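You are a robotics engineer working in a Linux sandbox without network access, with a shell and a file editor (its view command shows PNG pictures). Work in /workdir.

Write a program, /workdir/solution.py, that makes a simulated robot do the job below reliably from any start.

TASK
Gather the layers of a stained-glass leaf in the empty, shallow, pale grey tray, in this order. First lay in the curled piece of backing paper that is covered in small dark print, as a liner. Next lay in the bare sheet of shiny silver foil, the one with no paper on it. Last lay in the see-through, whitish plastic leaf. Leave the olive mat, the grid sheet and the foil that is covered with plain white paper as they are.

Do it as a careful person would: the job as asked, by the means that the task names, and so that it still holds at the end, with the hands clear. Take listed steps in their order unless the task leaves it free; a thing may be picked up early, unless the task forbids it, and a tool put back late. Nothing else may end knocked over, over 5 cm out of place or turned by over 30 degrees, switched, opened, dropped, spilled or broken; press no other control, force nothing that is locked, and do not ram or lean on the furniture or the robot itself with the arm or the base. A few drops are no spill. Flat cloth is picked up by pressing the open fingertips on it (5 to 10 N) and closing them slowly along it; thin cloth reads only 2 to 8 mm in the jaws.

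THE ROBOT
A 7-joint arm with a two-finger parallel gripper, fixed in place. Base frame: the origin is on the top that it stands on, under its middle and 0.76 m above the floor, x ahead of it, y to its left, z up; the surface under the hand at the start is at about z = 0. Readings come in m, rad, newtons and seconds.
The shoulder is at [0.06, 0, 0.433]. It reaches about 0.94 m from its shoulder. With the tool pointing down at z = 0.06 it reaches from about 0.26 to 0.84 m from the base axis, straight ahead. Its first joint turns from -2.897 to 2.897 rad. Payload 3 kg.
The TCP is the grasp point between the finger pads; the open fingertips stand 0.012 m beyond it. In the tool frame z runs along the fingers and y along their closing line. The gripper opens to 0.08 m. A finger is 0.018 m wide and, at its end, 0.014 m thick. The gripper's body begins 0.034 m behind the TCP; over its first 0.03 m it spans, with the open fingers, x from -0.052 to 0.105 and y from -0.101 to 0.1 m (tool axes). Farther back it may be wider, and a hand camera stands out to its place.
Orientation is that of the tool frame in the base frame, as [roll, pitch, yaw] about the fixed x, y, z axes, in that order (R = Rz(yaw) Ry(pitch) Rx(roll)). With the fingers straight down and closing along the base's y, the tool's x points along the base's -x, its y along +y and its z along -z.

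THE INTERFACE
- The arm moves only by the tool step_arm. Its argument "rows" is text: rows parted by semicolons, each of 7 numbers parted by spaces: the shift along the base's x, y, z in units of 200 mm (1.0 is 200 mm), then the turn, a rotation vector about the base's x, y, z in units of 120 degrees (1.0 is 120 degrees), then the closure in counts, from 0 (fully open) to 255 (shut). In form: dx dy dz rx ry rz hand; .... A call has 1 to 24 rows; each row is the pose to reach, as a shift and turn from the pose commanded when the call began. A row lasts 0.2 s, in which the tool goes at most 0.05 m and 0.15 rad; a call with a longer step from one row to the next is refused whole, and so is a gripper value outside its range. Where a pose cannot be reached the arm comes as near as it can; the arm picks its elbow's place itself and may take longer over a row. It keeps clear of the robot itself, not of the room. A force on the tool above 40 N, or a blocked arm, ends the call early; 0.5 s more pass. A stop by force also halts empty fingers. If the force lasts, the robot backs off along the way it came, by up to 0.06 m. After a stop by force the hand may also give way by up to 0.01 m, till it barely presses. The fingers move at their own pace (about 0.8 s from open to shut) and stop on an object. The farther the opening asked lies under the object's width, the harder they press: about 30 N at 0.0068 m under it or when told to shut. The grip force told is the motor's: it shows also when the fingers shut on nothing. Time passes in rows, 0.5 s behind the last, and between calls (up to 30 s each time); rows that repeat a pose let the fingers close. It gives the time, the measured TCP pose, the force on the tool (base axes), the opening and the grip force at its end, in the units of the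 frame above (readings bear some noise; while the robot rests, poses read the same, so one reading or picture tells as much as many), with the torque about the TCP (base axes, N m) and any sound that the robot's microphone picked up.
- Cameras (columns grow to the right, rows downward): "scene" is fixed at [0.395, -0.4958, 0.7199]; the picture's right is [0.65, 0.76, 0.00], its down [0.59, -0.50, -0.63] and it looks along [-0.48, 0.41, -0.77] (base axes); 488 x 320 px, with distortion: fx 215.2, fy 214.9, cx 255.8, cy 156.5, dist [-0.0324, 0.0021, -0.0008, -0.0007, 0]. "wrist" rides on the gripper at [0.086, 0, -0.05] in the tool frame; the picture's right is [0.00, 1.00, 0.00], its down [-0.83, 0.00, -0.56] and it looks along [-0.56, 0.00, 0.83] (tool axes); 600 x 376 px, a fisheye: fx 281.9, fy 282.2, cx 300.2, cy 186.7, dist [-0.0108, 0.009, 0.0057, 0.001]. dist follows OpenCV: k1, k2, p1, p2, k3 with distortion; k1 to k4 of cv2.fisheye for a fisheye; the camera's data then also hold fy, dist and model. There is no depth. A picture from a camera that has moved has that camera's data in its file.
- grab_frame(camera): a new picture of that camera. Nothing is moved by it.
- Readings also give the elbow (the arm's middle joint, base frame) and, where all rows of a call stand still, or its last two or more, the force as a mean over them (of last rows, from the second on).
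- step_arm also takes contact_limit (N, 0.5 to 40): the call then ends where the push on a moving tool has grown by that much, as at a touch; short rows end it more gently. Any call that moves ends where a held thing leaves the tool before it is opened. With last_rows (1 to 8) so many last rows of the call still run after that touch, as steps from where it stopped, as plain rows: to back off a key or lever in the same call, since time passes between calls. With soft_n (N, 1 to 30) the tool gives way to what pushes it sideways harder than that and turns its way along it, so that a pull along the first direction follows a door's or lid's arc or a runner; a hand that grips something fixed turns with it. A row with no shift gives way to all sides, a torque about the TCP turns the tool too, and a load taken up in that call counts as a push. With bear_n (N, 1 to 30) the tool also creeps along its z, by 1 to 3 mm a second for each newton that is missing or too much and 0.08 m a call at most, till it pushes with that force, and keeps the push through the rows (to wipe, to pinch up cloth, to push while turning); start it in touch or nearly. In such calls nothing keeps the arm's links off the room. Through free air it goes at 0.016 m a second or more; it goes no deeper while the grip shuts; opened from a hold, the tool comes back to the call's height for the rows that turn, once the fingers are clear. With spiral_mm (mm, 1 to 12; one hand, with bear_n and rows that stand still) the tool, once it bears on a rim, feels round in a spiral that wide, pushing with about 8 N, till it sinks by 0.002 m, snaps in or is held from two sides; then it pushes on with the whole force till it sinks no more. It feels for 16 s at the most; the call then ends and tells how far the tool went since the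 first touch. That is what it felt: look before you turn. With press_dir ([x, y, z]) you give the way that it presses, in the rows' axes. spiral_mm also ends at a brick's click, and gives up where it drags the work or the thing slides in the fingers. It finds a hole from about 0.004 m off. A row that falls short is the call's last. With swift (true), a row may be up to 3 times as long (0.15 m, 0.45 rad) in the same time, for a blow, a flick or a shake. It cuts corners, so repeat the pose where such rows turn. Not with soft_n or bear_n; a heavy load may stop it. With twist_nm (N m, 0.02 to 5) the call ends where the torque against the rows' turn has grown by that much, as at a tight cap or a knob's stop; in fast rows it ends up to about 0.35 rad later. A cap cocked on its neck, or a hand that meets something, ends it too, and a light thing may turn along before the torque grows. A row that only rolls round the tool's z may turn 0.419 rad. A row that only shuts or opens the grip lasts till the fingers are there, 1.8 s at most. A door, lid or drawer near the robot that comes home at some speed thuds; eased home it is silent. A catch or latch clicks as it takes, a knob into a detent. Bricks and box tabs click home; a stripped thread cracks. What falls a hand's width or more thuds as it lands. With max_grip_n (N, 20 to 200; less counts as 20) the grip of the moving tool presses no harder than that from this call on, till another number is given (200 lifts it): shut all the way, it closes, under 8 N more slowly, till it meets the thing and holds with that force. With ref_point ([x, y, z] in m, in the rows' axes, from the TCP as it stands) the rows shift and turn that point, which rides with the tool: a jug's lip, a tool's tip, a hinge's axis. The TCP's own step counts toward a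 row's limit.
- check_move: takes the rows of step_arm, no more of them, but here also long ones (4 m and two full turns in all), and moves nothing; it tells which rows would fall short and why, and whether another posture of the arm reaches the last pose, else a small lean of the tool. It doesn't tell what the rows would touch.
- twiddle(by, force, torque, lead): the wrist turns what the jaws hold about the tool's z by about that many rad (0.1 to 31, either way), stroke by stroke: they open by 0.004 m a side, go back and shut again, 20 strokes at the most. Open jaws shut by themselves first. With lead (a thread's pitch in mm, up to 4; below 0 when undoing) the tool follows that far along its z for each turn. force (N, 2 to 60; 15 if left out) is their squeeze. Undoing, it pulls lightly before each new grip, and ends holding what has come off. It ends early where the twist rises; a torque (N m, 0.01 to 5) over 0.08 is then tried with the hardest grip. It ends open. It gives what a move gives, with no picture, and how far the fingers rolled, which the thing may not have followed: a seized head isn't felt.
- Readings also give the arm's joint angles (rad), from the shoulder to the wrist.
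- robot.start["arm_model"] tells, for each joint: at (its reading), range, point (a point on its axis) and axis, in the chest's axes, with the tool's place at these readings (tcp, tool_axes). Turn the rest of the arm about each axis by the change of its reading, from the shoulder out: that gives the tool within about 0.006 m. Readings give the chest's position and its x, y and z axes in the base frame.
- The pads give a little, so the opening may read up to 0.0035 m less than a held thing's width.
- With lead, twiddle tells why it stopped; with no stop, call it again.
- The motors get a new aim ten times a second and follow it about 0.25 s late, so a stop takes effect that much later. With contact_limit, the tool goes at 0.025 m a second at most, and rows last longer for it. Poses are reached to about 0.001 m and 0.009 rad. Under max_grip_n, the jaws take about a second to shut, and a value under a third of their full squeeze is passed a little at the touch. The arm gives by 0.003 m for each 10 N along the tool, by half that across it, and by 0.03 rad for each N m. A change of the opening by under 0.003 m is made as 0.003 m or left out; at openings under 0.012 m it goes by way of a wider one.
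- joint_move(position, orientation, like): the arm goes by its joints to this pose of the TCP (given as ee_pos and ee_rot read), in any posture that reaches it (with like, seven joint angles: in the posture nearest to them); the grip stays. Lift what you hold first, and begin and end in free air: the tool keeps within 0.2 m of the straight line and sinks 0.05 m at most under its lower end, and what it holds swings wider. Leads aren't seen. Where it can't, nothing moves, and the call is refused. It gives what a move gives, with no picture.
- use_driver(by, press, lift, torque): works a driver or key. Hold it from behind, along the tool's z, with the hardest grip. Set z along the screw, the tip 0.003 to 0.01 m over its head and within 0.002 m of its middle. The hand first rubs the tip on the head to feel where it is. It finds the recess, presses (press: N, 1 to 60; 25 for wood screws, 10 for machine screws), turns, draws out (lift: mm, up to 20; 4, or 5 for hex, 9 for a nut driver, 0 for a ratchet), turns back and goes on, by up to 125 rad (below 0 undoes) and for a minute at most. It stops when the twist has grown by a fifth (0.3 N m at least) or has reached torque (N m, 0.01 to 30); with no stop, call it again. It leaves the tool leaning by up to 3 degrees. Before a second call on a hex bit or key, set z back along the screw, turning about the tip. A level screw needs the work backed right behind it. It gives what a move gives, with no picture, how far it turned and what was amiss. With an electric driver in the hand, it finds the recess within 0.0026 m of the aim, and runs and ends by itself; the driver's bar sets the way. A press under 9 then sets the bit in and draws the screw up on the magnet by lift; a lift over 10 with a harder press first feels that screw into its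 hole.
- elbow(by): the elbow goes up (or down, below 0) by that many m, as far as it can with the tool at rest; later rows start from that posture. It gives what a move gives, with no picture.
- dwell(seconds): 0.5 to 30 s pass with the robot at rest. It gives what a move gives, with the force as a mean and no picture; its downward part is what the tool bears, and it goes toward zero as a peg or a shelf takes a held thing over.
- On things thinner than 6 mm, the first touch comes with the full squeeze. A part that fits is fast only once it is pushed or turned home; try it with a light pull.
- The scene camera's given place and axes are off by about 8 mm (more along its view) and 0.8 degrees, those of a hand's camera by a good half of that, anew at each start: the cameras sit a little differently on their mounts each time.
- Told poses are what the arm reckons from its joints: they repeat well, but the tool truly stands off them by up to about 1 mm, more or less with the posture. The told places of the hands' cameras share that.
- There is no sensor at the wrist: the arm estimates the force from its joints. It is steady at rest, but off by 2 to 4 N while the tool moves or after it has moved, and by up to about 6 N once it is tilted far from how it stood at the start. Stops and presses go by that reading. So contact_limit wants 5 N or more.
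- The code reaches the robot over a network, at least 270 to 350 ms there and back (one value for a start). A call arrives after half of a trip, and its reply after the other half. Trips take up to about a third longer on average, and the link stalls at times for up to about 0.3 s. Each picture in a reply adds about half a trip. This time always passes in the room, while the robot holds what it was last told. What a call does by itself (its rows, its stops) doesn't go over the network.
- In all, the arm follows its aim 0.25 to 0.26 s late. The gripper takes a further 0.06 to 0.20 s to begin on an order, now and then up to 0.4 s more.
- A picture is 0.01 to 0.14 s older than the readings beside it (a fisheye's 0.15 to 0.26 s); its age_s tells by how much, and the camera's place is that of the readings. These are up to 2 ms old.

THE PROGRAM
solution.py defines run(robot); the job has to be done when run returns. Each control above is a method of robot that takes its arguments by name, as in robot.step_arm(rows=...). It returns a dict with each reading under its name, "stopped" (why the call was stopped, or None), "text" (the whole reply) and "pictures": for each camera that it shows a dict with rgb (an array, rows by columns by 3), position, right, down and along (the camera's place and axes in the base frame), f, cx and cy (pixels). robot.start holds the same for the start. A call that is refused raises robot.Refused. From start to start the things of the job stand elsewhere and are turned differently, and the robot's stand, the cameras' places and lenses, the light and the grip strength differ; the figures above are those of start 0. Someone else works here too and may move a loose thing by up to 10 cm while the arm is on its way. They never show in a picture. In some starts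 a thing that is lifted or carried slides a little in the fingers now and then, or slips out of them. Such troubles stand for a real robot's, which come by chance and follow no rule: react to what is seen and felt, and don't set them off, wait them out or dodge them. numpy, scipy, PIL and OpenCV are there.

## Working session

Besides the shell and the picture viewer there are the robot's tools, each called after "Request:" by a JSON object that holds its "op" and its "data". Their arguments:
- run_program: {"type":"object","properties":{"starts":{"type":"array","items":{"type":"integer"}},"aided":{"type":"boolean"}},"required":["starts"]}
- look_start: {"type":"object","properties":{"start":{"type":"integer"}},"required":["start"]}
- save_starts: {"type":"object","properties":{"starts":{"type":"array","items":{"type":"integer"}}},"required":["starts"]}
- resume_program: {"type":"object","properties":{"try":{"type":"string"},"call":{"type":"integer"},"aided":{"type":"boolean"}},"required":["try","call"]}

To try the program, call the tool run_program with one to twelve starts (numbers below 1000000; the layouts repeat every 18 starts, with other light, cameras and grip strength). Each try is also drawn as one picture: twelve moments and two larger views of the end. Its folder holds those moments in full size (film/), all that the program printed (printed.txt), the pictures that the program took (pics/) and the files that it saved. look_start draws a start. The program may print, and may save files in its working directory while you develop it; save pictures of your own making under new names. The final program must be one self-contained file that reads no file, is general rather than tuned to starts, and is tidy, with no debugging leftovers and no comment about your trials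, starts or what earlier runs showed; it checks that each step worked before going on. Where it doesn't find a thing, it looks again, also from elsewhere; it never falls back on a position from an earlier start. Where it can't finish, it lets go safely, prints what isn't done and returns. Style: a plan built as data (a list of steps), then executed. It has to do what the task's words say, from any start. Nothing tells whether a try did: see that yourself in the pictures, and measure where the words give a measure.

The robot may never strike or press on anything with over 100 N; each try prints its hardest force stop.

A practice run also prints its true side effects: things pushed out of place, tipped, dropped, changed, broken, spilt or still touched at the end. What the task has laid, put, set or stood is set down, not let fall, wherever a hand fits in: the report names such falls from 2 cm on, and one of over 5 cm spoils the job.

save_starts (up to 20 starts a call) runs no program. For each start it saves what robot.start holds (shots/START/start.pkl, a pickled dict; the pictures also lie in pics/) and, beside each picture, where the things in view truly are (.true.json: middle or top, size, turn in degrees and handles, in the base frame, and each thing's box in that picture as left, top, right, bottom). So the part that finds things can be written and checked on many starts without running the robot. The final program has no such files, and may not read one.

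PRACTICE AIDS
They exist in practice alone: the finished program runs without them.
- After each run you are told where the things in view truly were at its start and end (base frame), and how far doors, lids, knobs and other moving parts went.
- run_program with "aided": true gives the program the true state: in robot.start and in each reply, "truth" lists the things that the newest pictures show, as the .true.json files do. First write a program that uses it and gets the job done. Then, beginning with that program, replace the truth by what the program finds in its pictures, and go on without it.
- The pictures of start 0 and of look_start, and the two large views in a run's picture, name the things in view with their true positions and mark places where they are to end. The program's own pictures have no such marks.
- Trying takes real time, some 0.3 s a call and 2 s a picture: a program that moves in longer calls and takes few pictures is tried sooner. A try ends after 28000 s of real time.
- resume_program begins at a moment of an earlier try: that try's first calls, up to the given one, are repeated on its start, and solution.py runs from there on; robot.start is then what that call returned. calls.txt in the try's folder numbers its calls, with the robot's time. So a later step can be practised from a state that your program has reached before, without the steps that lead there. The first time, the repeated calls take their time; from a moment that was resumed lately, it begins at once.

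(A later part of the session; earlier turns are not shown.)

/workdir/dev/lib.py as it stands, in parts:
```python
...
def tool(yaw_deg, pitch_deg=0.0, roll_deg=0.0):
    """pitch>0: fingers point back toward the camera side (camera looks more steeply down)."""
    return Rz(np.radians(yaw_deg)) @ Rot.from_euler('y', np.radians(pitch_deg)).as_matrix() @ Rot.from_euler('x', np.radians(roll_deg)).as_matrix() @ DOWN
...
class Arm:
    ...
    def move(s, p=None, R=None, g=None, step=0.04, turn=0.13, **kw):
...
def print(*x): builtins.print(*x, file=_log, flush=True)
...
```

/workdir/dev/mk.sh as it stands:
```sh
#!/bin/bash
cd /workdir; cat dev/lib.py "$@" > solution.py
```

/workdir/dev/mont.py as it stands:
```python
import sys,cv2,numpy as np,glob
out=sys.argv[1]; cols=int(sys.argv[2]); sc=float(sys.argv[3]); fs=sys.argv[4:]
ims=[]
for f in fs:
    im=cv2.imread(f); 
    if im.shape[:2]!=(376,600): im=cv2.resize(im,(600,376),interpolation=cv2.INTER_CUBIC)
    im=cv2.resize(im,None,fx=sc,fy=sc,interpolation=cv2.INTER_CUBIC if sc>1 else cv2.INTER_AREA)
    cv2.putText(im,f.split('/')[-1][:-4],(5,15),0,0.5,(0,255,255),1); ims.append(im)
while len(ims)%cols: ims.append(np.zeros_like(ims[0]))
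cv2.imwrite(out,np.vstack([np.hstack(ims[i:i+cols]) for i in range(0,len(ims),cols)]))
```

```bash
cd /workdir; cut -c1-230 runs/010_start20/log.txt; echo; cut -c1-200 runs/010_start22/log.txt | head -30
```

```text
start t0 printed [0.298, 0.165, 0.004] top0.011 o0.77 | flat foil [0.58, 0.1, 0.0] top0.0 o1.0 | acetate [0.135, 0.402, 0.0] top0.0 o1.0 | marker tray [0.224, 0.564, 0.011] topNone oNone
yaw0 -0.023339230104646697
survey t18 printed [0.298, 0.165, 0.004] top0.011 o0.77 | flat foil [0.58, 0.1, 0.0] top0.0 o1.0 | acetate [0.135, 0.402, 0.0] top0.0 o1.0 | marker tray [0.224, 0.564, 0.011] topNone oNone
paperview t22 printed [0.298, 0.165, 0.004] top0.011 o0.77 | flat foil [0.58, 0.1, 0.0] top0.0 o1.0 | acetate [0.135, 0.402, 0.0] top0.0 o1.0 | marker tray [0.224, 0.564, 0.011] topNone oNone
paperpre t24 printed [0.298, 0.165, 0.004] top0.011 o0.77 | flat foil [0.58, 0.1, 0.0] top0.0 o1.0 | acetate [0.135, 0.402, 0.0] top0.0 o1.0 | marker tray [0.224, 0.564, 0.011] topNone oNone
closed     t32 p[0.2749, 0.1347, 0.019] F[-0.3, -0.6, 0.2] w0.0058 g0.2  c[0.314, 0.166, 0.006] top 0.024 open 0.79 z[0.008, 0.001, 0.0, 0.003]
lift       t35 p[0.275, 0.1345, 0.0787] F[-0.9, 0.1, -0.5] w0.0058 g0.7  c[0.313, 0.166, 0.061] top 0.084 open 0.77 z[0.068, 0.049, 0.04, 0.062]
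paper_up   t37 p[0.2745, 0.1352, 0.0997] F[-0.5, -0.4, 0.3] w0.0058 g0.3  c[0.313, 0.166, 0.083] top 0.105 open 0.77 z[0.089, 0.07, 0.061, 0.084]
paper_over t41 p[0.2586, 0.5267, 0.0996] F[-0.8, -0.8, 1.0] w0.0058 g0.0  c[0.221, 0.559, 0.083] top 0.105 open 0.77 z[0.09, 0.07, 0.062, 0.084]
over t41 printed [0.221, 0.559, 0.083] top0.105 o0.77 | flat foil [0.58, 0.1, 0.0] top0.0 o1.0 | acetate [0.135, 0.402, 0.0] top0.0 o1.0 | marker tray [0.224, 0.564, 0.011] topNone oNone
down       t44 p[0.2592, 0.5272, 0.0216] F[0.4, -1.2, 1.1] w0.0058 g0.4  c[0.221, 0.56, 0.009] top 0.027 open 0.79 z[0.011, 0.004, 0.004, 0.006]
opened     t48 p[0.259, 0.527, 0.0213] F[0.5, -1.5, 1.0] w0.0482 g0.1  c[0.22, 0.553, 0.007] top 0.021 open 0.78 z[0.005, 0.004, 0.004, 0.004]
lift       t51 p[0.2594, 0.5267, 0.0815] F[-0.6, -0.8, -1.0] w0.0482 g0.0  c[0.22, 0.553, 0.007] top 0.021 open 0.78 z[0.005, 0.004, 0.004, 0.004]
paper done t56 printed [0.22, 0.553, 0.007] top0.021 o0.78 | flat foil [0.58, 0.1, 0.0] top0.0 o1.0 | acetate [0.135, 0.402, 0.0] top0.0 o1.0 | marker tray [0.224, 0.564, 0.011] topNone oNone
foilview t61 printed [0.22, 0.553, 0.007] top0.021 o0.78 | flat foil [0.58, 0.1, 0.0] top0.0 o1.0 | acetate [0.135, 0.402, 0.0] top0.0 o1.0 | marker tray [0.224, 0.564, 0.011] topNone oNone
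touch      t68 p[0.5804, 0.1003, 0.0131] F[-0.2, -1.4, 1.4] w0.0662 g0.1 stopped in row 6: the force on the tool changed by 
press      t69 p[0.5805, 0.1002, 0.013] F[0.8, -0.4, 5.2] w0.0662 g0.0  
press      t70 p[0.5806, 0.1002, 0.013] F[-0.1, -0.1, 5.1] w0.0662 g0.1  
press      t71 p[0.5806, 0.1002, 0.013] F[0.1, -0.4, 5.2] w0.0662 g0.0  
closed     t83 p[0.5809, 0.0999, 0.0131] F[-0.6, -0.6, 7.5] w0.0018 g40.5  c[0.581, 0.1, 0.005] top 0.025 open 0.64 z[0.0, 0.0, 0.0, 0.0]
lift       t86 p[0.5796, 0.1, 0.0704] F[1.0, -1.6, 0.5] w0.0018 g40.0  c[0.58, 0.1, 0.057] top 0.083 open 0.49 z[0.044, 0.046, 0.045, 0.047]
foil_near  t91 p[0.2226, 0.4492, 0.0896] F[0.0, -0.5, 0.2] w0.0018 g40.1  c[0.221, 0.448, 0.082] top 0.103 open 0.61 z[0.057, 0.103, 0.054, 0.087]
foil_over  t94 p[0.2236, 0.568, 0.0899] F[-0.2, 0.2, 0.9] w0.0018 g40.1  c[0.222, 0.567, 0.081] top 0.102 open 0.59 z[0.056, 0.102, 0.053, 0.088]
low        t97 p[0.2234, 0.5684, 0.0242] F[-0.7, 1.2, 2.1] w0.0018 g40.0  c[0.223, 0.57, 0.018] top 0.04 open 0.56 z[0.037, 0.019, 0.025, 0.023]
touch      t99 p[0.2236, 0.5684, 0.0174] F[0.7, 0.1, 1.8] w0.0018 g40.3 stopped in row 6: the force on the tool changed by c[0.223, 0.57, 0.013] top 0.036 open 0.57 z[0.034, 0.011, 0.027, 0.018]
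press      t100 p[0.2237, 0.5688, 0.0172] F[0.6, -0.5, 5.4] w0.0018 g40.0  
press      t101 p[0.2237, 0.5688, 0.0172] F[0.6, -0.4, 5.2] w0.0018 g40.4  
foil_spread t107 p[0.2232, 0.5696, 0.0177] F[1.1, 0.0, 0.8] w0.0702 g0.0  c[0.255, 0.578, 0.014] top 0.038 open 0.57 z[0.037, 0.004, 0.034, 0.015]
lift       t110 p[0.2223, 0.5682, 0.0749] F[-1.2, -0.6, 0.5] w0.0702 g0.0  c[0.253, 0.576, 0.017] top 0.047 open 0.62 z[0.042, 0.004, 0.022, 0.027]
foil done t112 printed [0.26, 0.553, 0.007] top0.023 o0.77 | flat foil [0.253, 0.576, 0.017] top0.047 o0.62 | acetate [0.135, 0.402, 0.0] top0.0 o1.0 | marker tray [0.224, 0.564, 0.011] topNone oNone
leafpre t117 printed [0.26, 0.553, 0.007] top0.023 o0.77 | flat foil [0.253, 0.576, 0.017] top0.047 o0.62 | acetate [0.135, 0.402, 0.0] top0.0 o1.0 | marker tray [0.224, 0.564, 0.011] topNone oNone
above  z19.7 roll+11 Fz-0.0 Fy+0.0 Tx+0.00 w58.3 g0.1 | d+0,+5 top0 z[0, 0, 0, 0] 
press  z12.8 roll+15 Fz7.6 Fy-0.6 Tx-0.06 w58.3 g0.0 | d+1,+5 top0 z[0, 0, 0, 0] 
close  z12.8 roll+14 Fz5.5 Fy+1.2 Tx-0.03 w51.1 g0.7 | d+1,+3 top8 z[0, 6, 2, 3] 
close  z12.9 roll+16 Fz3.0 Fy+1.1 Tx+0.04 w47.5 g0.4 | d+1,+3 top9 z[0, 9, 2, 2] 
close  z13.2 roll+11 Fz1.2 Fy+1.8 Tx+0.12 w42.8 g0.2 | d+0,+3 top13 z[0, 12, 3, 5] 
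close  z12.9 roll+11 Fz-1.0 Fy-0.4 Tx+0.03 w37.8 g0.1 | d+1,+12 top1 z[0, 0, 0, 0] 
close  z13.0 roll+11 Fz-1.3 Fy-0.1 Tx+0.07 w32.8 g0.1 | d+1,+20 top1 z[0, 0, 0, 0] 
close  z13.0 roll+11 Fz-1.3 Fy-0.1 Tx+0.06 w28.1 g0.1 | d+1,+17 top1 z[0, 0, 0, 0] 
lift   z63.1 roll+11 Fz-1.9 Fy+0.6 Tx+0.09 w28.1 g0.1 | d+1,+17 top1 z[0, 0, 0, 0] 
leaf_over  t140 p[0.2212, 0.5764, 0.0679] F[0.6, -1.0, 0.0] w0.0281 g0.1  c[0.123, 0.402, 0.0] top 0.001 open 1.0 z[0.0, 0.0, 0.0, 0.0]
leaf_down  t143 p[0.2215, 0.5762, 0.0338] F[-0.2, -0.1, 0.7] w0.0281 g0.1  c[0.123, 0.402, 0.0] top 0.001 open 1.0 z[0.0, 0.0, 0.0, 0.0]
opened     t147 p[0.2215, 0.5763, 0.034] F[-0.1, -0.1, 0.7] w0.0778 g0.1  c[0.123, 0.402, 0.0] top 0.001 open 1.0 z[0.0, 0.0, 0.0, 0.0]
leaf done t149 printed [0.262, 0.552, 0.007] top0.023 o0.77 | flat foil [0.276, 0.582, 0.017] top0.049 o0.58 | acetate [0.123, 0.402, 0.0] top0.001 o1.0 | marker tray [0.224, 0.564, 0.011] topNone oNone
printed [[0.312, 0.55, 0.011], [0.289, 0.623, 0.004], [0.199, 0.595, 0.004], [0.221, 0.531, 0.013]]
flat foil [[0.301, 0.541, 0.043], [0.302, 0.65, 0.004], [0.241, 0.636, 0.022], [0.253, 0.513, 0.026]]
acetate [[0.089, 0.392, 0.0], [0.134, 0.367, 0.0], [0.152, 0.411, 0.0], [0.113, 0.435, 0.0]]

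start t0 printed [0.248, 0.165, 0.004] top0.011 o0.77 | flat foil [0.53, 0.1, 0.0] top0.0 o1.0 | acetate [0.085, 0.402, 0.0] top0.0 o1.0 | marker tray [0.195, 0.565, 0.011] topNone oNone
yaw0 -0.09125232892150532
survey t18 printed [0.248, 0.165, 0.004] top0.011 o0.77 | flat foil [0.53, 0.1, 0.0] top0.0 o1.0 | acetate [0.085, 0.402, 0.0] top0.0 o1.0 | marker tray [0.195, 0.565, 0.011] topNone oNone
paperview t24 printed [0.248, 0.165, 0.004] top0.011 o0.77 | flat foil [0.53, 0.1, 0.0] top0.0 o1.0 | acetate [0.085, 0.402, 0.0] top0.0 o1.0 | marker tray [0.195, 0.565, 0.011] topNone oNone
paperpre t26 printed [0.248, 0.165, 0.004] top0.011 o0.77 | flat foil [0.53, 0.1, 0.0] top0.0 o1.0 | acetate [0.085, 0.402, 0.0] top0.0 o1.0 | marker tray [0.195, 0.565, 0.011] topNone oNone
closed     t33 p[0.2287, 0.1409, 0.0712] F[-1.9, 1.0, -0.9] w0.0065 g0.2  c[0.248, 0.165, 0.004] top 0.011 open 0.77 z[0.01, 0.001, 0.0, 0.01]
lift       t36 p[0.2291, 0.1404, 0.1313] F[-1.4, 0.4, -0.5] w0.0065 g0.1  c[0.248, 0.165, 0.004] top 0.011 open 0.77 z[0.01, 0.001, 0.0, 0.01]
paper_up   t39 p[0.2294, 0.1401, 0.1523] F[-0.4, -0.6, -0.6] w0.0065 g0.1  c[0.248, 0.165, 0.004] top 0.011 open 0.77 z[0.01, 0.001, 0.0, 0.01]
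paper_over t42 p[0.2246, 0.3647, 0.1507] F[-1.0, -0.4, -0.3] w0.0065 g0.1  c[0.248, 0.165, 0.004] top 0.011 open 0.77 z[0.01, 0.001, 0.0, 0.01]
over t42 printed [0.248, 0.165, 0.004] top0.011 o0.77 | flat foil [0.53, 0.1, 0.0] top0.0 o1.0 | acetate [0.085, 0.402, 0.0] top0.0 o1.0 | marker tray [0.195, 0.565, 0.011] topNone oNone
down       t45 p[0.2247, 0.3634, 0.0715] F[-0.3, 0.4, -0.8] w0.0065 g0.1  c[0.248, 0.165, 0.004] top 0.011 open 0.77 z[0.01, 0.001, 0.0, 0.01]
opened     t49 p[0.2242, 0.3642, 0.0717] F[-0.4, 0.3, -0.9] w0.0475 g0.0  c[0.248, 0.165, 0.004] top 0.011 open 0.77 z[0.01, 0.001, 0.0, 0.01]
lift       t52 p[0.225, 0.3638, 0.1321] F[-1.3, 1.0, -1.3] w0.0475 g0.0  c[0.248, 0.165, 0.004] top 0.011 open 0.77 z[0.01, 0.001, 0.0, 0.01]
paper done t57 printed [0.248, 0.165, 0.004] top0.011 o0.77 | flat foil [0.53, 0.1, 0.0] top0.0 o1.0 | acetate [0.085, 0.402, 0.0] top0.0 o1.0 | marker tray [0.195, 0.565, 0.011] topNone oNone
foilview t61 printed [0.248, 0.165, 0.004] top0.011 o0.77 | flat foil [0.53, 0.1, 0.0] top0.0 o1.0 | acetate [0.085, 0.402, 0.0] top0.0 o1.0 | marker tray [0.195, 0.565, 0.011] topNone oNone
touch      t69 p[0.4779, 0.0197, 0.0137] F[-0.5, 2.0, 0.5] w0.0655 g0.3 stopped in row 8: the force on the tool changed by 
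press      t70 p[0.4779, 0.0198, 0.0135] F[-0.2, 1.9, 3.9] w0.0655 g0.0  
press      t71 p[0.4779, 0.0198, 0.0134] F[-0.1, 1.6, 6.7] w0.0655 g0.1  
closed     t77 p[0.4761, 0.021, 0.013] F[-4.2, 4.1, 5.8] w0.0 g28.7  c[0.53, 0.1, 0.0] top 0.0 open 1.0 z[0.0, 0.0, 0.0, 0.0]
lift       t80 p[0.4777, 0.0195, 0.0715] F[-0.4, 0.8, -1.5] w0.0 g28.8  c[0.53, 0.1, 0.0] top 0.0 open 1.0 z[0.0, 0.0, 0.0, 0.0]
```

```bash
cd /workdir; python3 dev/mont.py /tmp/m.png 4 0.7 runs/010_start20/x*.png
```

```text
(no output)
```

View /tmp/m.png

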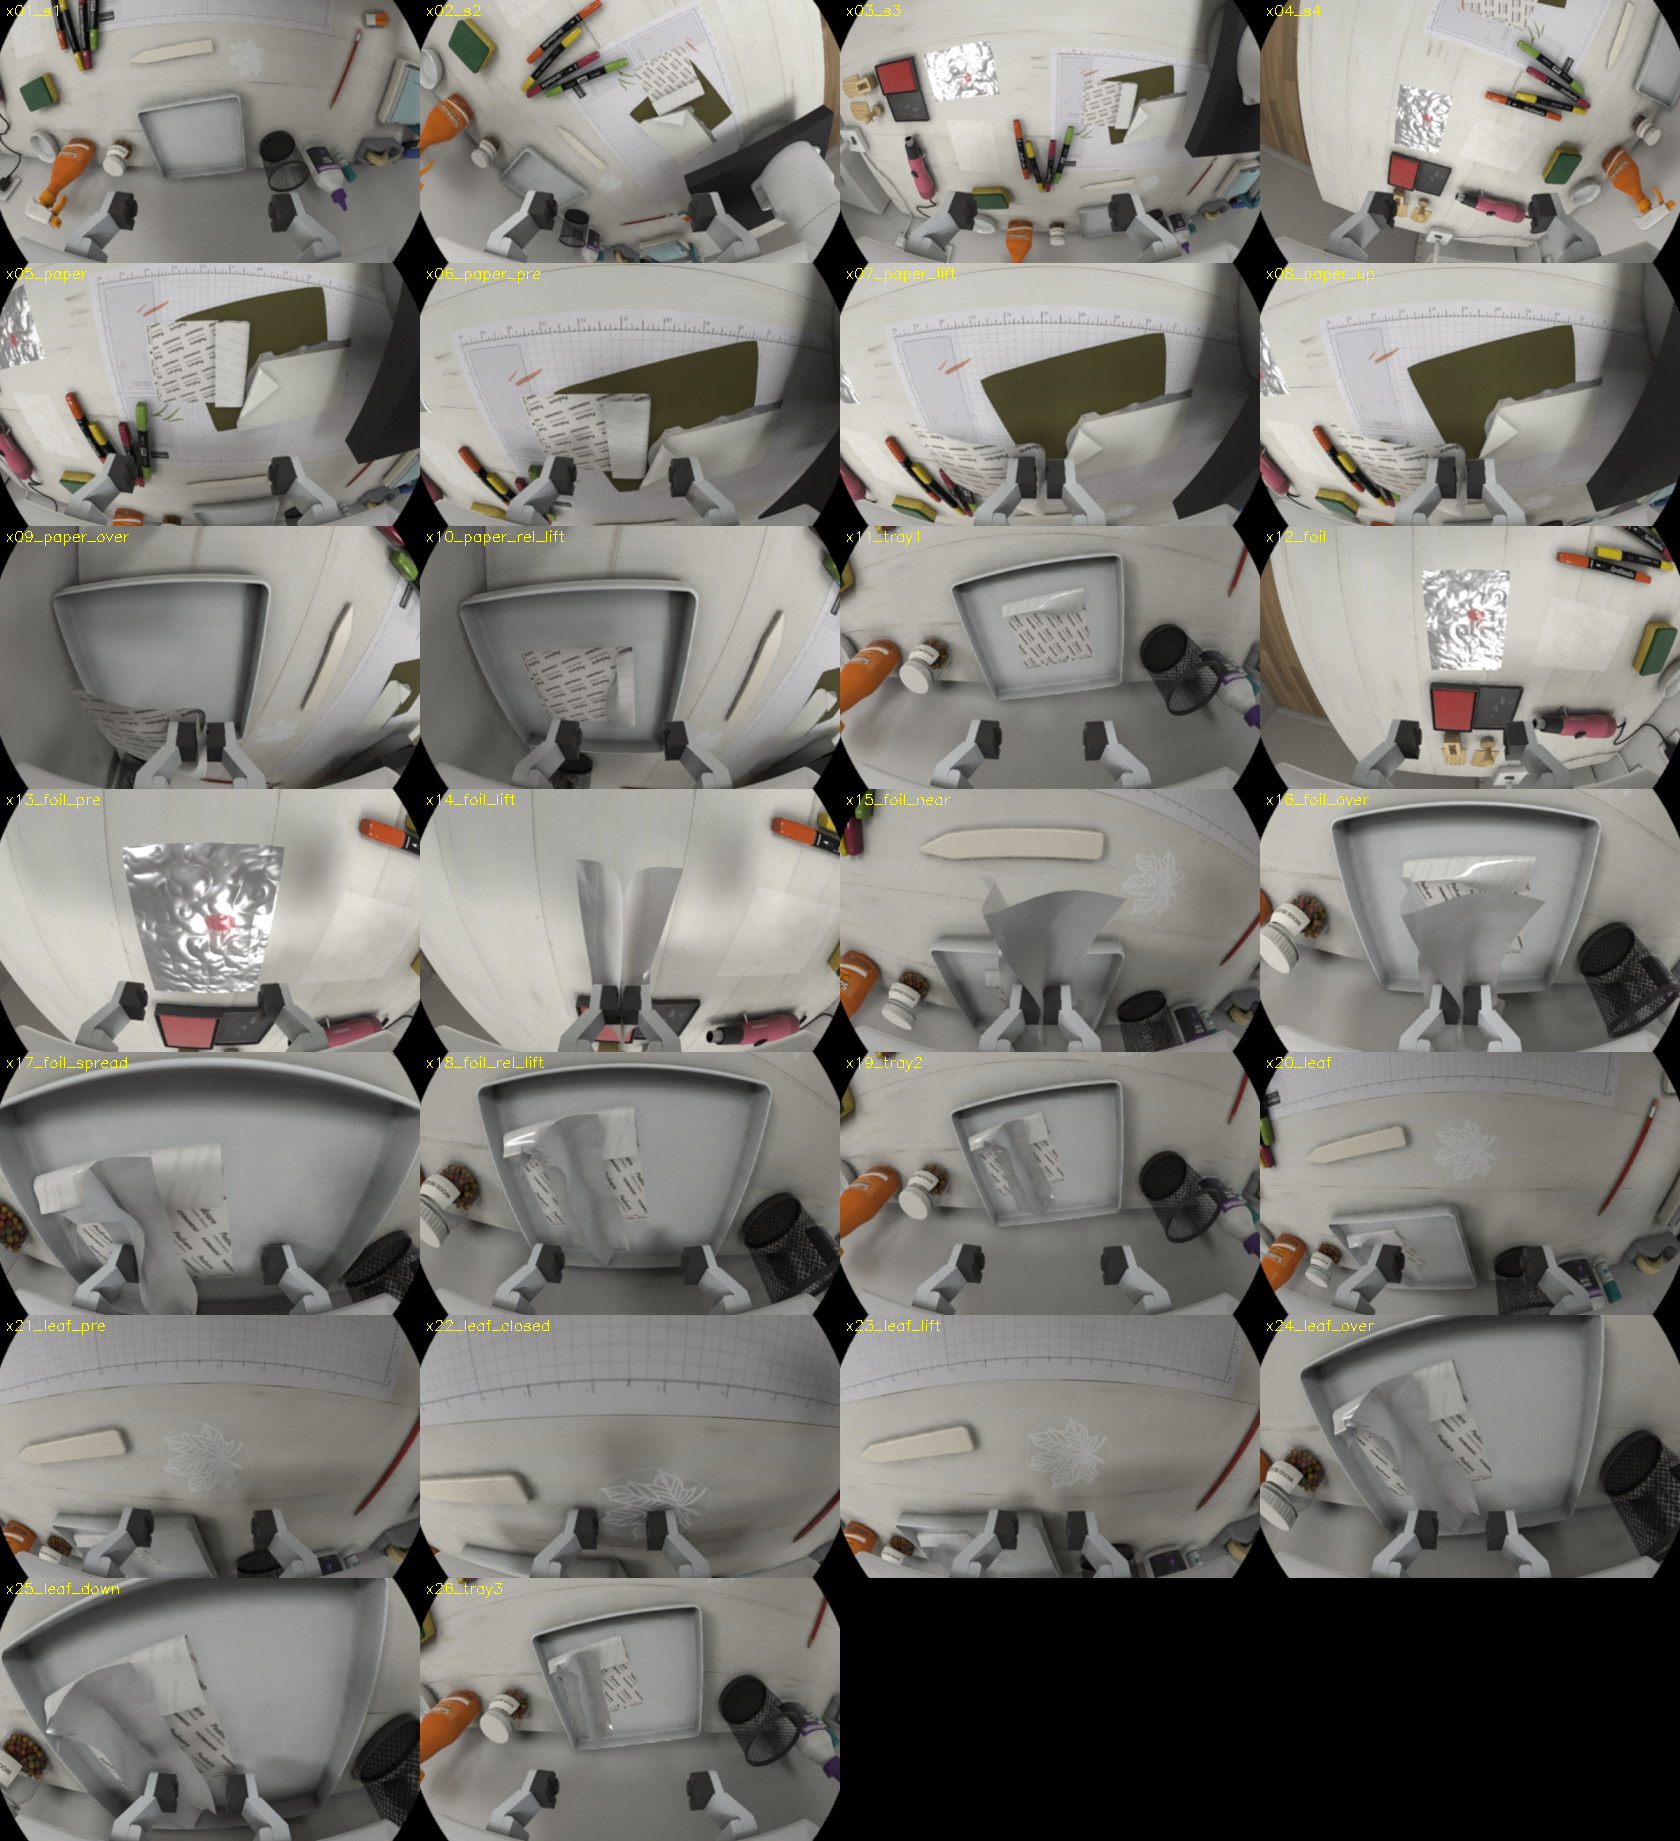

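```bash
cd /workdir; sed -n 14,24p runs/010_start22/calls.txt | cut -c1-400; for k in 18 19 21 23 24 25; do echo == $k; grep -E "^(above|press  z|close  |lift   z)" runs/010_start$k/log.txt; done; echo; cat runs/009_start4/log.txt
```

```text
14 22.5 s step_arm
15 23.6 s step_arm
16 24.0 s grab_frame
17 25.7 s step_arm
18 26.1 s grab_frame
19 27.3 s step_arm
20 28.4 s step_arm
21 32.6 s step_arm
22 34.2 s step_arm
23 35.9 s step_arm
24 36.3 s grab_frame
== 18
above  z19.8 roll+13 Fz-0.0 Fy+0.0 Tx+0.00 w58.1 g0.1 | d-1,+6 top0 z[0, 0, 0, 0] 
press  z12.9 roll+13 Fz8.1 Fy+0.0 Tx-0.02 w58.1 g0.1 | d-0,+6 top0 z[0, 0, 0, 0]  the force on the tool 
close  z13.1 roll+14 Fz-1.3 Fy-0.6 Tx-0.01 w53.2 g0.4 | d-1,+5 top0 z[0, 0, 0, 0] 
close  z13.2 roll+14 Fz-1.6 Fy-0.5 Tx+0.00 w48.3 g0.1 | d-2,+9 top0 z[0, 0, 0, 0] 
close  z13.2 roll+14 Fz-1.5 Fy-0.5 Tx+0.00 w43.7 g0.0 | d-3,+12 top0 z[0, 0, 0, 0] 
close  z13.2 roll+14 Fz-1.6 Fy-0.6 Tx-0.01 w37.8 g0.3 | d-4,+13 top0 z[0, 0, 0, 0] 
close  z13.3 roll+14 Fz-1.7 Fy-0.5 Tx+0.01 w33.6 g0.0 | d-5,+17 top0 z[0, 0, 0, 0] 
close  z13.3 roll+14 Fz-1.7 Fy-0.6 Tx-0.01 w27.6 g0.1 | d-6,+17 top0 z[0, 0, 0, 0] 
lift   z62.3 roll+14 Fz-2.8 Fy+0.3 Tx+0.14 w27.6 g0.2 | d-6,+16 top0 z[0, 0, 0, 0] 
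== 19
above  z19.6 roll+11 Fz-0.0 Fy+0.0 Tx+0.00 w58.3 g0.1 | d-1,+6 top0 z[0, 0, 0, 0] 
press  z12.6 roll+15 Fz7.4 Fy+0.0 Tx-0.22 w58.1 g0.1 | d+0,+6 top0 z[0, 0, 0, 0] 
close  z12.7 roll+16 Fz4.3 Fy+0.4 Tx-0.21 w43.5 g0.7 | d-0,+2 top13 z[0, 11, 2, 4] 
close  z12.7 roll+14 Fz3.9 Fy+0.4 Tx-0.13 w46.7 g0.6 | d-0,+3 top11 z[0, 10, 3, 3] 
close  z13.1 roll+11 Fz2.2 Fy-0.3 Tx-0.30 w42.0 g0.5 | d-1,+1 top14 z[0, 12, 3, 5] 
close  z13.2 roll+18 Fz3.9 Fy+1.5 Tx+0.05 w37.2 g1.1 | d-0,+1 top17 z[0, 15, 3, 6] 
close  z13.0 roll+16 Fz4.5 Fy-0.2 Tx-0.33 w33.3 g0.4 | d-1,+0 top18 z[0, 16, 2, 5] 
close  z13.2 roll+13 Fz7.7 Fy+1.1 Tx-0.38 w26.8 g2.4 | d-1,+1 top20 z[0, 18, 2, 5] 
lift   z60.7 roll+9 Fz-1.9 Fy+0.3 Tx-0.15 w26.4 g0.7 | d-1,+5 top65 z[33, 64, 51, 49] 
== 21
above  z19.8 roll+9 Fz-0.0 Fy+0.0 Tx+0.00 w57.8 g0.1 | d+0,+6 top0 z[0, 0, 0, 0] 
press  z12.9 roll+14 Fz10.1 Fy+2.1 Tx-0.10 w58.1 g0.4 | d+0,+5 top0 z[0, 0, 0, 0] 
close  z13.0 roll+14 Fz5.0 Fy+1.2 Tx-0.09 w51.0 g0.8 | d-0,+3 top12 z[0, 11, 1, 0] 
close  z13.0 roll+16 Fz9.1 Fy-0.1 Tx-0.12 w48.3 g0.9 | d-1,+2 top15 z[0, 15, 0, 0] 
close  z13.1 roll+16 Fz2.9 Fy+1.1 Tx-0.01 w41.5 g1.5 | d-1,+1 top20 z[0, 20, 0, 0] 
close  z13.2 roll+16 Fz5.9 Fy-1.8 Tx-0.21 w39.1 g0.9 | d-1,+1 top18 z[0, 18, 2, 4]  the force on the tool 
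close  z13.9 roll+11 Fz1.9 Fy-0.4 Tx-0.29 w31.6 g1.0 | d-2,+0 top24 z[0, 22, 3, 5] 
close  z14.3 roll+9 Fz1.2 Fy-2.2 Tx-0.21 w29.2 g1.4 | d-1,+1 top25 z[0, 23, 3, 7] 
lift   z62.8 roll+9 Fz-3.0 Fy-1.4 Tx-0.09 w26.5 g0.2 | d+1,+4 top72 z[38, 70, 53, 47] 
== 23
above  z20.0 roll+6 Fz-0.0 Fy+0.0 Tx+0.00 w58.1 g0.0 | d-1,+5 top0 z[0, 0, 0, 0] 
press  z13.3 roll+8 Fz3.1 Fy-0.2 Tx-0.10 w58.3 g0.2 | d-1,+5 top0 z[0, 0, 0, 0] 
close  z13.4 roll+8 Fz0.8 Fy-0.4 Tx-0.02 w53.4 g0.2 | d-1,+4 top0 z[0, 0, 0, 0] 
close  z13.5 roll+8 Fz0.7 Fy-0.4 Tx-0.01 w47.3 g0.2 | d-1,+7 top0 z[0, 0, 0, 0] 
close  z13.5 roll+8 Fz0.7 Fy-0.4 Tx+0.00 w42.4 g0.4 | d-1,+10 top0 z[0, 0, 0, 0] 
close  z13.5 roll+8 Fz0.7 Fy-0.4 Tx-0.01 w37.4 g0.2 | d-1,+12 top0 z[0, 0, 0, 0] 
close  z13.5 roll+8 Fz0.7 Fy-0.4 Tx-0.01 w32.5 g0.2 | d-1,+15 top0 z[0, 0, 0, 0] 
close  z13.5 roll+8 Fz0.7 Fy-0.4 Tx+0.00 w27.6 g0.1 | d-1,+17 top0 z[0, 0, 0, 0] 
lift   z63.7 roll+8 Fz-0.6 Fy-0.8 Tx-0.08 w27.6 g0.0 | d-1,+17 top0 z[0, 0, 0, 0] 
== 24
above  z19.8 roll+9 Fz-0.0 Fy+0.0 Tx+0.00 w58.0 g0.0 | d-1,+5 top0 z[0, 0, 0, 0] 
press  z13.1 roll+13 Fz7.9 Fy-0.6 Tx-0.24 w58.0 g0.2 | d-1,+5 top0 z[0, 0, 0, 0] 
close  z13.0 roll+14 Fz12.4 Fy+0.5 Tx-0.14 w54.0 g2.6 | d-2,+4 top8 z[0, 8, 0, 1] 
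close  z12.9 roll+16 Fz10.4 Fy+1.1 Tx-0.27 w46.5 g0.8 | d-2,+2 top15 z[0, 15, 1, 2] 
close  z12.9 roll+14 Fz17.8 Fy+1.7 Tx-0.83 w42.0 g2.1 | d-3,+1 top17 z[0, 17, 1, 3] 
close  z13.4 roll+19 Fz3.9 Fy+0.3 Tx-0.10 w37.0 g1.4 | d-3,+1 top21 z[0, 19, 2, 5] 
close  z13.6 roll+14 Fz5.9 Fy+1.9 Tx-0.06 w31.8 g1.7 | d-3,+1 top24 z[0, 22, 2, 5] 
close  z13.8 roll+18 Fz6.7 Fy+1.1 Tx-0.12 w27.5 g1.4 | d-3,+0 top25 z[0, 22, 2, 7] 
lift   z62.8 roll+15 Fz-0.7 Fy-0.5 Tx-0.06 w27.0 g0.6 | d-0,+4 top71 z[37, 69, 52, 48] 
== 25
above  z19.6 roll+11 Fz-0.0 Fy+0.0 Tx+0.00 w58.2 g0.0 | d-1,+6 top0 z[0, 0, 0, 0] 
press  z12.6 roll+14 Fz9.0 Fy+0.3 Tx-0.36 w58.2 g0.6 | d+0,+6 top0 z[0, 0, 0, 0] 
close  z12.7 roll+13 Fz4.0 Fy-0.1 Tx-0.38 w50.2 g0.4 | d-1,+3 top9 z[0, 7, 2, 3] 
close  z12.8 roll+16 Fz6.2 Fy+0.6 Tx-0.49 w47.7 g1.4 | d-1,+2 top11 z[0, 9, 2, 3] 
close  z12.9 roll+15 Fz6.5 Fy+0.9 Tx-0.56 w41.3 g1.3 | d-1,-0 top14 z[0, 12, 2, 4] 
close  z12.9 roll+18 Fz6.2 Fy+1.2 Tx-0.32 w37.1 g1.9 | d-1,+0 top16 z[0, 15, 2, 5] 
close  z13.1 roll+15 Fz6.2 Fy+0.8 Tx-0.29 w32.0 g2.0 | d-1,-1 top19 z[0, 16, 2, 6] 
close  z13.2 roll+13 Fz6.0 Fy-1.3 Tx-0.33 w28.2 g0.4 | d-1,+0 top21 z[0, 16, 5, 8] 
lift   z60.9 roll+11 Fz-0.9 Fy+0.4 Tx-0.10 w28.2 g0.2 | d+0,+5 top65 z[35, 62, 53, 51] 

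-- 90 -0.008 0.058 8 0.5 0.028
above  z19.7 roll+6 Fz-0.0 Fy+0.0 Tx+0.00 w58.0 g0.1 | d-0,+6 top0 z[0, 0, 0, 0] 
press  z12.9 roll+11 Fz6.9 Fy+0.3 Tx-0.11 w58.0 g0.1 | d+1,+7 top0 z[0, 0, 0, 0] 
close  z12.8 roll+16 Fz4.7 Fy+1.0 Tx+0.06 w53.2 g0.4 | d+1,+5 top3 z[0, 2, 1, 1] 
close  z12.7 roll+14 Fz3.8 Fy+1.6 Tx+0.15 w47.9 g0.6 | d+1,+3 top10 z[0, 9, 2, 2] 
close  z13.2 roll+15 Fz4.9 Fy+0.5 Tx+0.13 w43.4 g0.8 | d+1,+1 top12 z[0, 11, 2, 3] 
close  z13.3 roll+15 Fz5.1 Fy-0.0 Tx+0.10 w38.4 g0.4 | d+1,-0 top16 z[0, 13, 2, 4] 
close  z13.4 roll+15 Fz3.3 Fy+0.2 Tx+0.07 w33.0 g0.8 | d+1,-0 top18 z[0, 15, 2, 4] 
close  z13.5 roll+15 Fz4.0 Fy+2.0 Tx+0.22 w26.3 g2.0 | d-0,-1 top20 z[0, 17, 3, 6] 
up     z21.3 roll+7 Fz-2.7 Fy+1.5 Tx+0.33 w26.6 g0.7 | d-0,+2 top28 z[0, 24, 11, 15] 
lift   z51.3 roll+7 Fz-1.6 Fy+0.8 Tx+0.11 w26.3 g0.5 | d+1,+3 top56 z[24, 54, 41, 40] 
after  z59.9 roll+7 Fz-2.6 Fy+1.2 Tx+0.16 w77.6 g0.1 | d+3,+12 top5 z[1, 2, 0, 3] 
-- 90 0.008 0.058 8 -0.5 0.028
above  z19.5 roll-12 Fz-0.0 Fy+0.0 Tx+0.00 w57.7 g0.1 | d-1,-10 top5 z[1, 2, 0, 3] 
press  z12.9 roll-15 Fz7.8 Fy-1.0 Tx-0.07 w57.7 g0.1 | d-1,-9 top2 z[2, 0, 0, 1] 
close  z12.9 roll-15 Fz7.0 Fy+0.5 Tx+0.04 w53.5 g2.0 | d-0,-7 top3 z[2, 2, 0, 1] 
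close  z13.0 roll-14 Fz0.2 Fy-0.9 Tx-0.03 w48.2 g0.2 | d+0,-6 top12 z[4, 2, 0, 8] 
close  z13.0 roll-16 Fz2.6 Fy-1.2 Tx-0.02 w44.2 g0.4 | d-0,-5 top14 z[3, 2, 0, 11]  the force on the tool 
close  z13.7 roll-16 Fz0.7 Fy-1.9 Tx-0.16 w36.4 g0.9 | d+0,-4 top19 z[4, 4, 0, 17] 
close  z13.6 roll-14 Fz2.0 Fy-1.8 Tx-0.07 w31.6 g1.8 | d-0,-3 top21 z[4, 3, 0, 20] 
close  z13.6 roll-17 Fz1.4 Fy-1.5 Tx+0.00 w26.3 g1.6 | d-0,-3 top22 z[4, 4, 0, 21] 
up     z23.3 roll-17 Fz-0.7 Fy-1.6 Tx-0.17 w26.6 g0.5 | d-0,-3 top32 z[14, 16, 2, 29] 
lift   z52.3 roll-17 Fz-2.2 Fy-0.7 Tx-0.14 w26.3 g0.3 | d-1,-3 top61 z[44, 45, 31, 58] 
after  z59.8 roll-17 Fz-0.4 Fy-0.9 Tx-0.21 w77.8 g0.0 | d-4,-12 top4 z[1, 1, 0, 2] 
```

```bash
cd /workdir; for k in 18 19 21 23 24 25; do echo == $k; grep -E "^(closed|lift |foil_|low|touch)" runs/010_start$k/log.txt | grep -v "open 0.7[78] z" | cut -c1-190 | tail -9; done
```

```text
== 18
closed     t77 p[0.5815, 0.1, 0.0134] F[-1.8, 0.3, 7.1] w0.0018 g19.6  c[0.582, 0.1, 0.004] top 0.023 open 0.72 z[0.006, 0.0, 0.0, 0.0]
lift       t80 p[0.5795, 0.1, 0.0705] F[-0.9, 1.8, 0.5] w0.0018 g19.8  c[0.58, 0.1, 0.05] top 0.08 open 0.57 z[0.041, 0.028, 0.029, 0.029]
foil_near  t85 p[0.2096, 0.4192, 0.0901] F[-0.1, 0.9, -0.3] w0.0018 g19.8  c[0.209, 0.42, 0.069] top 0.1 open 0.59 z[0.062, 0.045, 0.05, 0.047]
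foil_over  t87 p[0.21, 0.5388, 0.0899] F[-0.6, 1.2, -0.9] w0.0018 g19.5  c[0.21, 0.54, 0.069] top 0.1 open 0.59 z[0.063, 0.047, 0.051, 0.049]
low        t90 p[0.2097, 0.539, 0.0241] F[-0.9, -1.0, 1.1] w0.0018 g20.0  c[0.211, 0.54, 0.012] top 0.034 open 0.74 z[0.014, 0.005, 0.004, 0.004]
touch      t92 p[0.2098, 0.5398, 0.0176] F[-1.5, 0.3, 1.5] w0.0018 g19.9 stopped in row 5: the force on the tool changed by c[0.211, 0.54, 0.008] top 0.028 open 0.76 z[0.008, 0.005, 0.004, 0
foil_spread t109 p[0.2099, 0.5396, 0.0177] F[-2.0, 0.8, 1.5] w0.07 g0.0  c[0.185, 0.542, 0.008] top 0.027 open 0.82 z[0.009, 0.004, 0.004, 0.004]
lift       t113 p[0.2097, 0.5388, 0.075] F[-0.2, 1.5, 0.9] w0.0703 g0.0  c[0.185, 0.542, 0.009] top 0.029 open 0.82 z[0.016, 0.005, 0.004, 0.004]
lift   z62.3 roll+14 Fz-2.8 Fy+0.3 Tx+0.14 w27.6 g0.2 | d-6,+16 top0 z[0, 0, 0, 0] 
== 19
touch      t69 p[0.5807, 0.0504, 0.0135] F[1.5, -0.1, 0.5] w0.0655 g0.0 stopped in row 6: the force on the tool changed by 
lift       t82 p[0.58, 0.0498, 0.0713] F[-0.5, 0.5, -1.5] w0.0017 g37.7  c[0.58, 0.049, 0.05] top 0.081 open 0.62 z[0.036, 0.03, 0.03, 0.037]
foil_near  t87 p[0.1974, 0.4044, 0.0895] F[3.0, -0.5, 0.0] w0.0017 g38.5  c[0.197, 0.404, 0.069] top 0.1 open 0.63 z[0.055, 0.049, 0.049, 0.056]
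foil_over  t89 p[0.1983, 0.525, 0.0905] F[-0.2, 0.1, 1.3] w0.0017 g37.7  c[0.197, 0.524, 0.07] top 0.1 open 0.63 z[0.055, 0.049, 0.049, 0.056]
low        t93 p[0.1986, 0.5246, 0.0239] F[1.7, -1.1, -0.3] w0.0017 g38.1  c[0.198, 0.524, 0.012] top 0.034 open 0.73 z[0.016, 0.005, 0.004, 0.004]
touch      t94 p[0.198, 0.525, 0.0177] F[0.9, -0.2, 0.1] w0.0017 g38.3 stopped in row 5: the force on the tool changed by c[0.198, 0.525, 0.009] top 0.028 open 0.74 z[0.024, 0.009, 0.006, 0.
foil_spread t102 p[0.1983, 0.5244, 0.0176] F[0.7, -0.4, -1.1] w0.0703 g0.1  c[0.177, 0.522, 0.008] top 0.025 open 0.93 z[0.025, 0.005, 0.005, 0.005]
lift       t106 p[0.1984, 0.5245, 0.075] F[1.4, -1.1, -0.3] w0.0703 g0.0  c[0.175, 0.523, 0.009] top 0.027 open 0.87 z[0.019, 0.009, 0.004, 0.004]
lift   z60.7 roll+9 Fz-1.9 Fy+0.3 Tx-0.15 w26.4 g0.7 | d-1,+5 top65 z[33, 64, 51, 49] 
== 21
closed     t80 p[0.5806, 0.1003, 0.0134] F[1.8, 1.3, 4.0] w0.0017 g32.3  c[0.581, 0.1, 0.004] top 0.023 open 0.76 z[0.006, 0.0, 0.003, 0.0]
lift       t82 p[0.5798, 0.0998, 0.0715] F[0.8, -0.5, -1.2] w0.0017 g32.0  c[0.58, 0.1, 0.051] top 0.082 open 0.61 z[0.034, 0.031, 0.03, 0.036]
foil_near  t88 p[0.2042, 0.4266, 0.0891] F[0.8, -0.9, -0.1] w0.0017 g31.9  c[0.205, 0.426, 0.069] top 0.1 open 0.59 z[0.052, 0.05, 0.048, 0.054]
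foil_over  t90 p[0.2048, 0.5471, 0.09] F[0.4, -1.3, -0.6] w0.0017 g32.4  c[0.205, 0.547, 0.07] top 0.1 open 0.59 z[0.052, 0.05, 0.049, 0.055]
low        t93 p[0.2043, 0.547, 0.0242] F[0.6, -0.5, 0.8] w0.0017 g32.0  c[0.205, 0.547, 0.012] top 0.034 open 0.72 z[0.015, 0.004, 0.004, 0.004]
touch      t95 p[0.2047, 0.5467, 0.0176] F[0.4, -0.5, 2.3] w0.0017 g31.9 stopped in row 5: the force on the tool changed by c[0.206, 0.547, 0.009] top 0.028 open 0.71 z[0.024, 0.005, 0.004, 
foil_spread t101 p[0.2046, 0.5469, 0.0174] F[0.8, -0.5, 4.2] w0.0697 g0.1  c[0.198, 0.546, 0.007] top 0.023 open 1.0 z[0.023, 0.011, 0.005, 0.01]
lift       t105 p[0.2046, 0.5463, 0.0763] F[1.1, 0.2, -1.0] w0.07 g0.1  c[0.198, 0.546, 0.009] top 0.025 open 1.0 z[0.025, 0.015, 0.009, 0.01]
lift   z62.8 roll+9 Fz-3.0 Fy-1.4 Tx-0.09 w26.5 g0.2 | d+1,+4 top72 z[38, 70, 53, 47] 
== 23
closed     t83 p[0.5806, 0.0998, 0.0135] F[1.9, -1.8, 5.4] w0.0017 g24.4  c[0.582, 0.1, 0.005] top 0.025 open 0.63 z[0.0, 0.0, 0.0, 0.0]
lift       t86 p[0.5794, 0.0996, 0.071] F[0.2, -0.3, -0.5] w0.0017 g23.8  c[0.581, 0.1, 0.058] top 0.083 open 0.52 z[0.045, 0.046, 0.047, 0.046]
foil_near  t91 p[0.2202, 0.4125, 0.0896] F[2.3, -1.2, 0.0] w0.0017 g23.7  c[0.221, 0.415, 0.078] top 0.101 open 0.59 z[0.069, 0.072, 0.058, 0.083]
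foil_over  t93 p[0.2196, 0.5329, 0.0901] F[1.1, -1.0, 1.3] w0.0017 g24.3  c[0.221, 0.535, 0.078] top 0.101 open 0.59 z[0.069, 0.072, 0.058, 0.083]
low        t97 p[0.2197, 0.5326, 0.0241] F[0.5, -0.2, 2.3] w0.0017 g23.9  c[0.222, 0.534, 0.016] top 0.036 open 0.63 z[0.017, 0.017, 0.004, 0.016]
touch      t99 p[0.2205, 0.5337, 0.0178] F[0.6, 0.6, 2.6] w0.0017 g24.3 stopped in row 6: the force on the tool changed by c[0.222, 0.536, 0.013] top 0.033 open 0.62 z[0.013, 0.008, 0.008, 0
foil_spread t105 p[0.2202, 0.5332, 0.018] F[-0.1, 0.5, 1.8] w0.0701 g0.1  c[0.252, 0.531, 0.015] top 0.035 open 0.57 z[0.035, 0.007, 0.013, 0.018]
lift       t109 p[0.2201, 0.5329, 0.076] F[1.2, -0.8, 0.4] w0.0701 g0.0  c[0.253, 0.532, 0.015] top 0.041 open 0.61 z[0.027, 0.005, 0.005, 0.026]
lift   z63.7 roll+8 Fz-0.6 Fy-0.8 Tx-0.08 w27.6 g0.0 | d-1,+17 top0 z[0, 0, 0, 0] 
== 24
closed     t78 p[0.5809, 0.0994, 0.0134] F[1.1, -0.5, 5.6] w0.0018 g24.9  c[0.581, 0.1, 0.005] top 0.025 open 0.63 z[0.0, 0.0, 0.0, 0.0]
lift       t81 p[0.5794, 0.0998, 0.0715] F[0.6, 0.8, 1.3] w0.0018 g24.9  c[0.58, 0.1, 0.058] top 0.084 open 0.51 z[0.045, 0.047, 0.043, 0.047]
foil_near  t86 p[0.2313, 0.4043, 0.0901] F[0.5, 0.1, 0.8] w0.0018 g24.6  c[0.23, 0.405, 0.078] top 0.102 open 0.57 z[0.056, 0.083, 0.055, 0.078]
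foil_over  t88 p[0.2313, 0.5232, 0.09] F[0.8, -0.1, 2.0] w0.0018 g25.3  c[0.23, 0.524, 0.078] top 0.102 open 0.56 z[0.056, 0.082, 0.055, 0.077]
low        t91 p[0.2313, 0.5236, 0.0246] F[0.4, 0.0, 1.5] w0.0018 g24.9  c[0.232, 0.525, 0.018] top 0.039 open 0.58 z[0.039, 0.022, 0.004, 0.017]
touch      t93 p[0.2315, 0.5251, 0.0178] F[-0.2, 0.1, 3.7] w0.0018 g25.2 stopped in row 5: the force on the tool changed by c[0.231, 0.526, 0.013] top 0.036 open 0.59 z[0.035, 0.011, 0.005, 
foil_spread t110 p[0.2309, 0.524, 0.018] F[1.0, 1.2, 1.3] w0.07 g0.1  c[0.26, 0.53, 0.014] top 0.042 open 0.61 z[0.042, 0.004, 0.021, 0.016]
lift       t113 p[0.2307, 0.524, 0.0757] F[0.2, 0.4, 0.2] w0.07 g0.1  c[0.259, 0.529, 0.016] top 0.043 open 0.67 z[0.042, 0.005, 0.008, 0.022]
lift   z62.8 roll+15 Fz-0.7 Fy-0.5 Tx-0.06 w27.0 g0.6 | d-0,+4 top71 z[37, 69, 52, 48] 
== 25
closed     t84 p[0.5812, 0.0997, 0.0132] F[0.1, 0.1, 6.6] w0.0016 g25.1  c[0.58, 0.1, 0.005] top 0.025 open 0.64 z[0.0, 0.0, 0.0, 0.0]
lift       t87 p[0.5799, 0.1002, 0.0707] F[0.1, -0.5, -0.6] w0.0016 g24.4  c[0.579, 0.099, 0.058] top 0.083 open 0.53 z[0.052, 0.052, 0.042, 0.043]
foil_near  t92 p[0.2046, 0.4225, 0.09] F[-0.5, 0.2, 0.0] w0.0016 g25.1  c[0.206, 0.421, 0.079] top 0.102 open 0.61 z[0.078, 0.085, 0.051, 0.074]
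foil_over  t95 p[0.2034, 0.5421, 0.09] F[-0.1, 0.0, -0.7] w0.0016 g25.0  c[0.205, 0.541, 0.079] top 0.102 open 0.61 z[0.079, 0.085, 0.052, 0.074]
low        t98 p[0.2043, 0.5418, 0.0242] F[0.7, -0.1, 1.5] w0.0016 g24.8  c[0.206, 0.542, 0.017] top 0.036 open 0.63 z[0.017, 0.025, 0.004, 0.015]
touch      t100 p[0.2043, 0.5422, 0.0176] F[0.6, -0.6, 1.1] w0.0016 g25.2 stopped in row 6: the force on the tool changed by c[0.204, 0.542, 0.012] top 0.035 open 0.59 z[0.014, 0.01, 0.004, 
foil_spread t108 p[0.2043, 0.5422, 0.0177] F[0.1, -0.4, 0.1] w0.0704 g0.1  c[0.236, 0.544, 0.014] top 0.033 open 0.63 z[0.033, 0.004, 0.018, 0.015]
lift       t111 p[0.2037, 0.542, 0.0748] F[0.0, 1.4, -1.2] w0.0704 g0.1  c[0.235, 0.544, 0.015] top 0.04 open 0.69 z[0.022, 0.006, 0.005, 0.023]
lift   z60.9 roll+11 Fz-0.9 Fy+0.4 Tx-0.10 w28.2 g0.2 | d+0,+5 top65 z[35, 62, 53, 51] 
```

```bash
cd /workdir; cat > dev/e8.py <<'E'
def rows_of(a, poses):
    out=[]
    for p,R,g in poses:
        d=(np.asarray(p)-a.p)/0.2; rv=Rot.from_matrix(R@a.R.T).as_rotvec()/np.radians(120)
        out.append(' '.join(f'{v:.5f}' for v in (*d,*rv))+f' {g}')
    return '; '.join(out)
def run(robot):
    a = Arm(robot)
    a.move([a.p[0],a.p[1],0.27]); a.move([0.36,0.2,0.2], tool(90))
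    first=True
    for yaw,pitch,roll in [(90,0,0),(60,0,0),(45,0,0),(120,0,0),(135,0,0),(180,0,0),(180,-20,0),(180,20,0),(0,0,0),(0,20,0),(90,0,10),(90,0,-10),(90,20,0),(90,-20,0)]:
        for y in (0.085,0.135):
            res=[]
            for x in (0.195,0.21,0.225,0.24,0.255,0.27):
                R=tool(yaw,pitch,roll)
                rep=robot.check_move(rows=rows_of(a,[([0.3,y,0.15],R,80),([x,y,0.15],R,80),([x,y,0.019],R,80)]))
                if first: print({k:v for k,v in rep.items() if k!='pictures'}); first=False
                res.append(rep['text'])
            print(yaw,pitch,roll,y)
            for x,r in zip((0.195,0.21,0.225,0.24,0.255,0.27),res): print('    ',x,r[:400].replace('\n',' / '))
E
dev/mk.sh dev/e8.py
```

```text
(no output)
```

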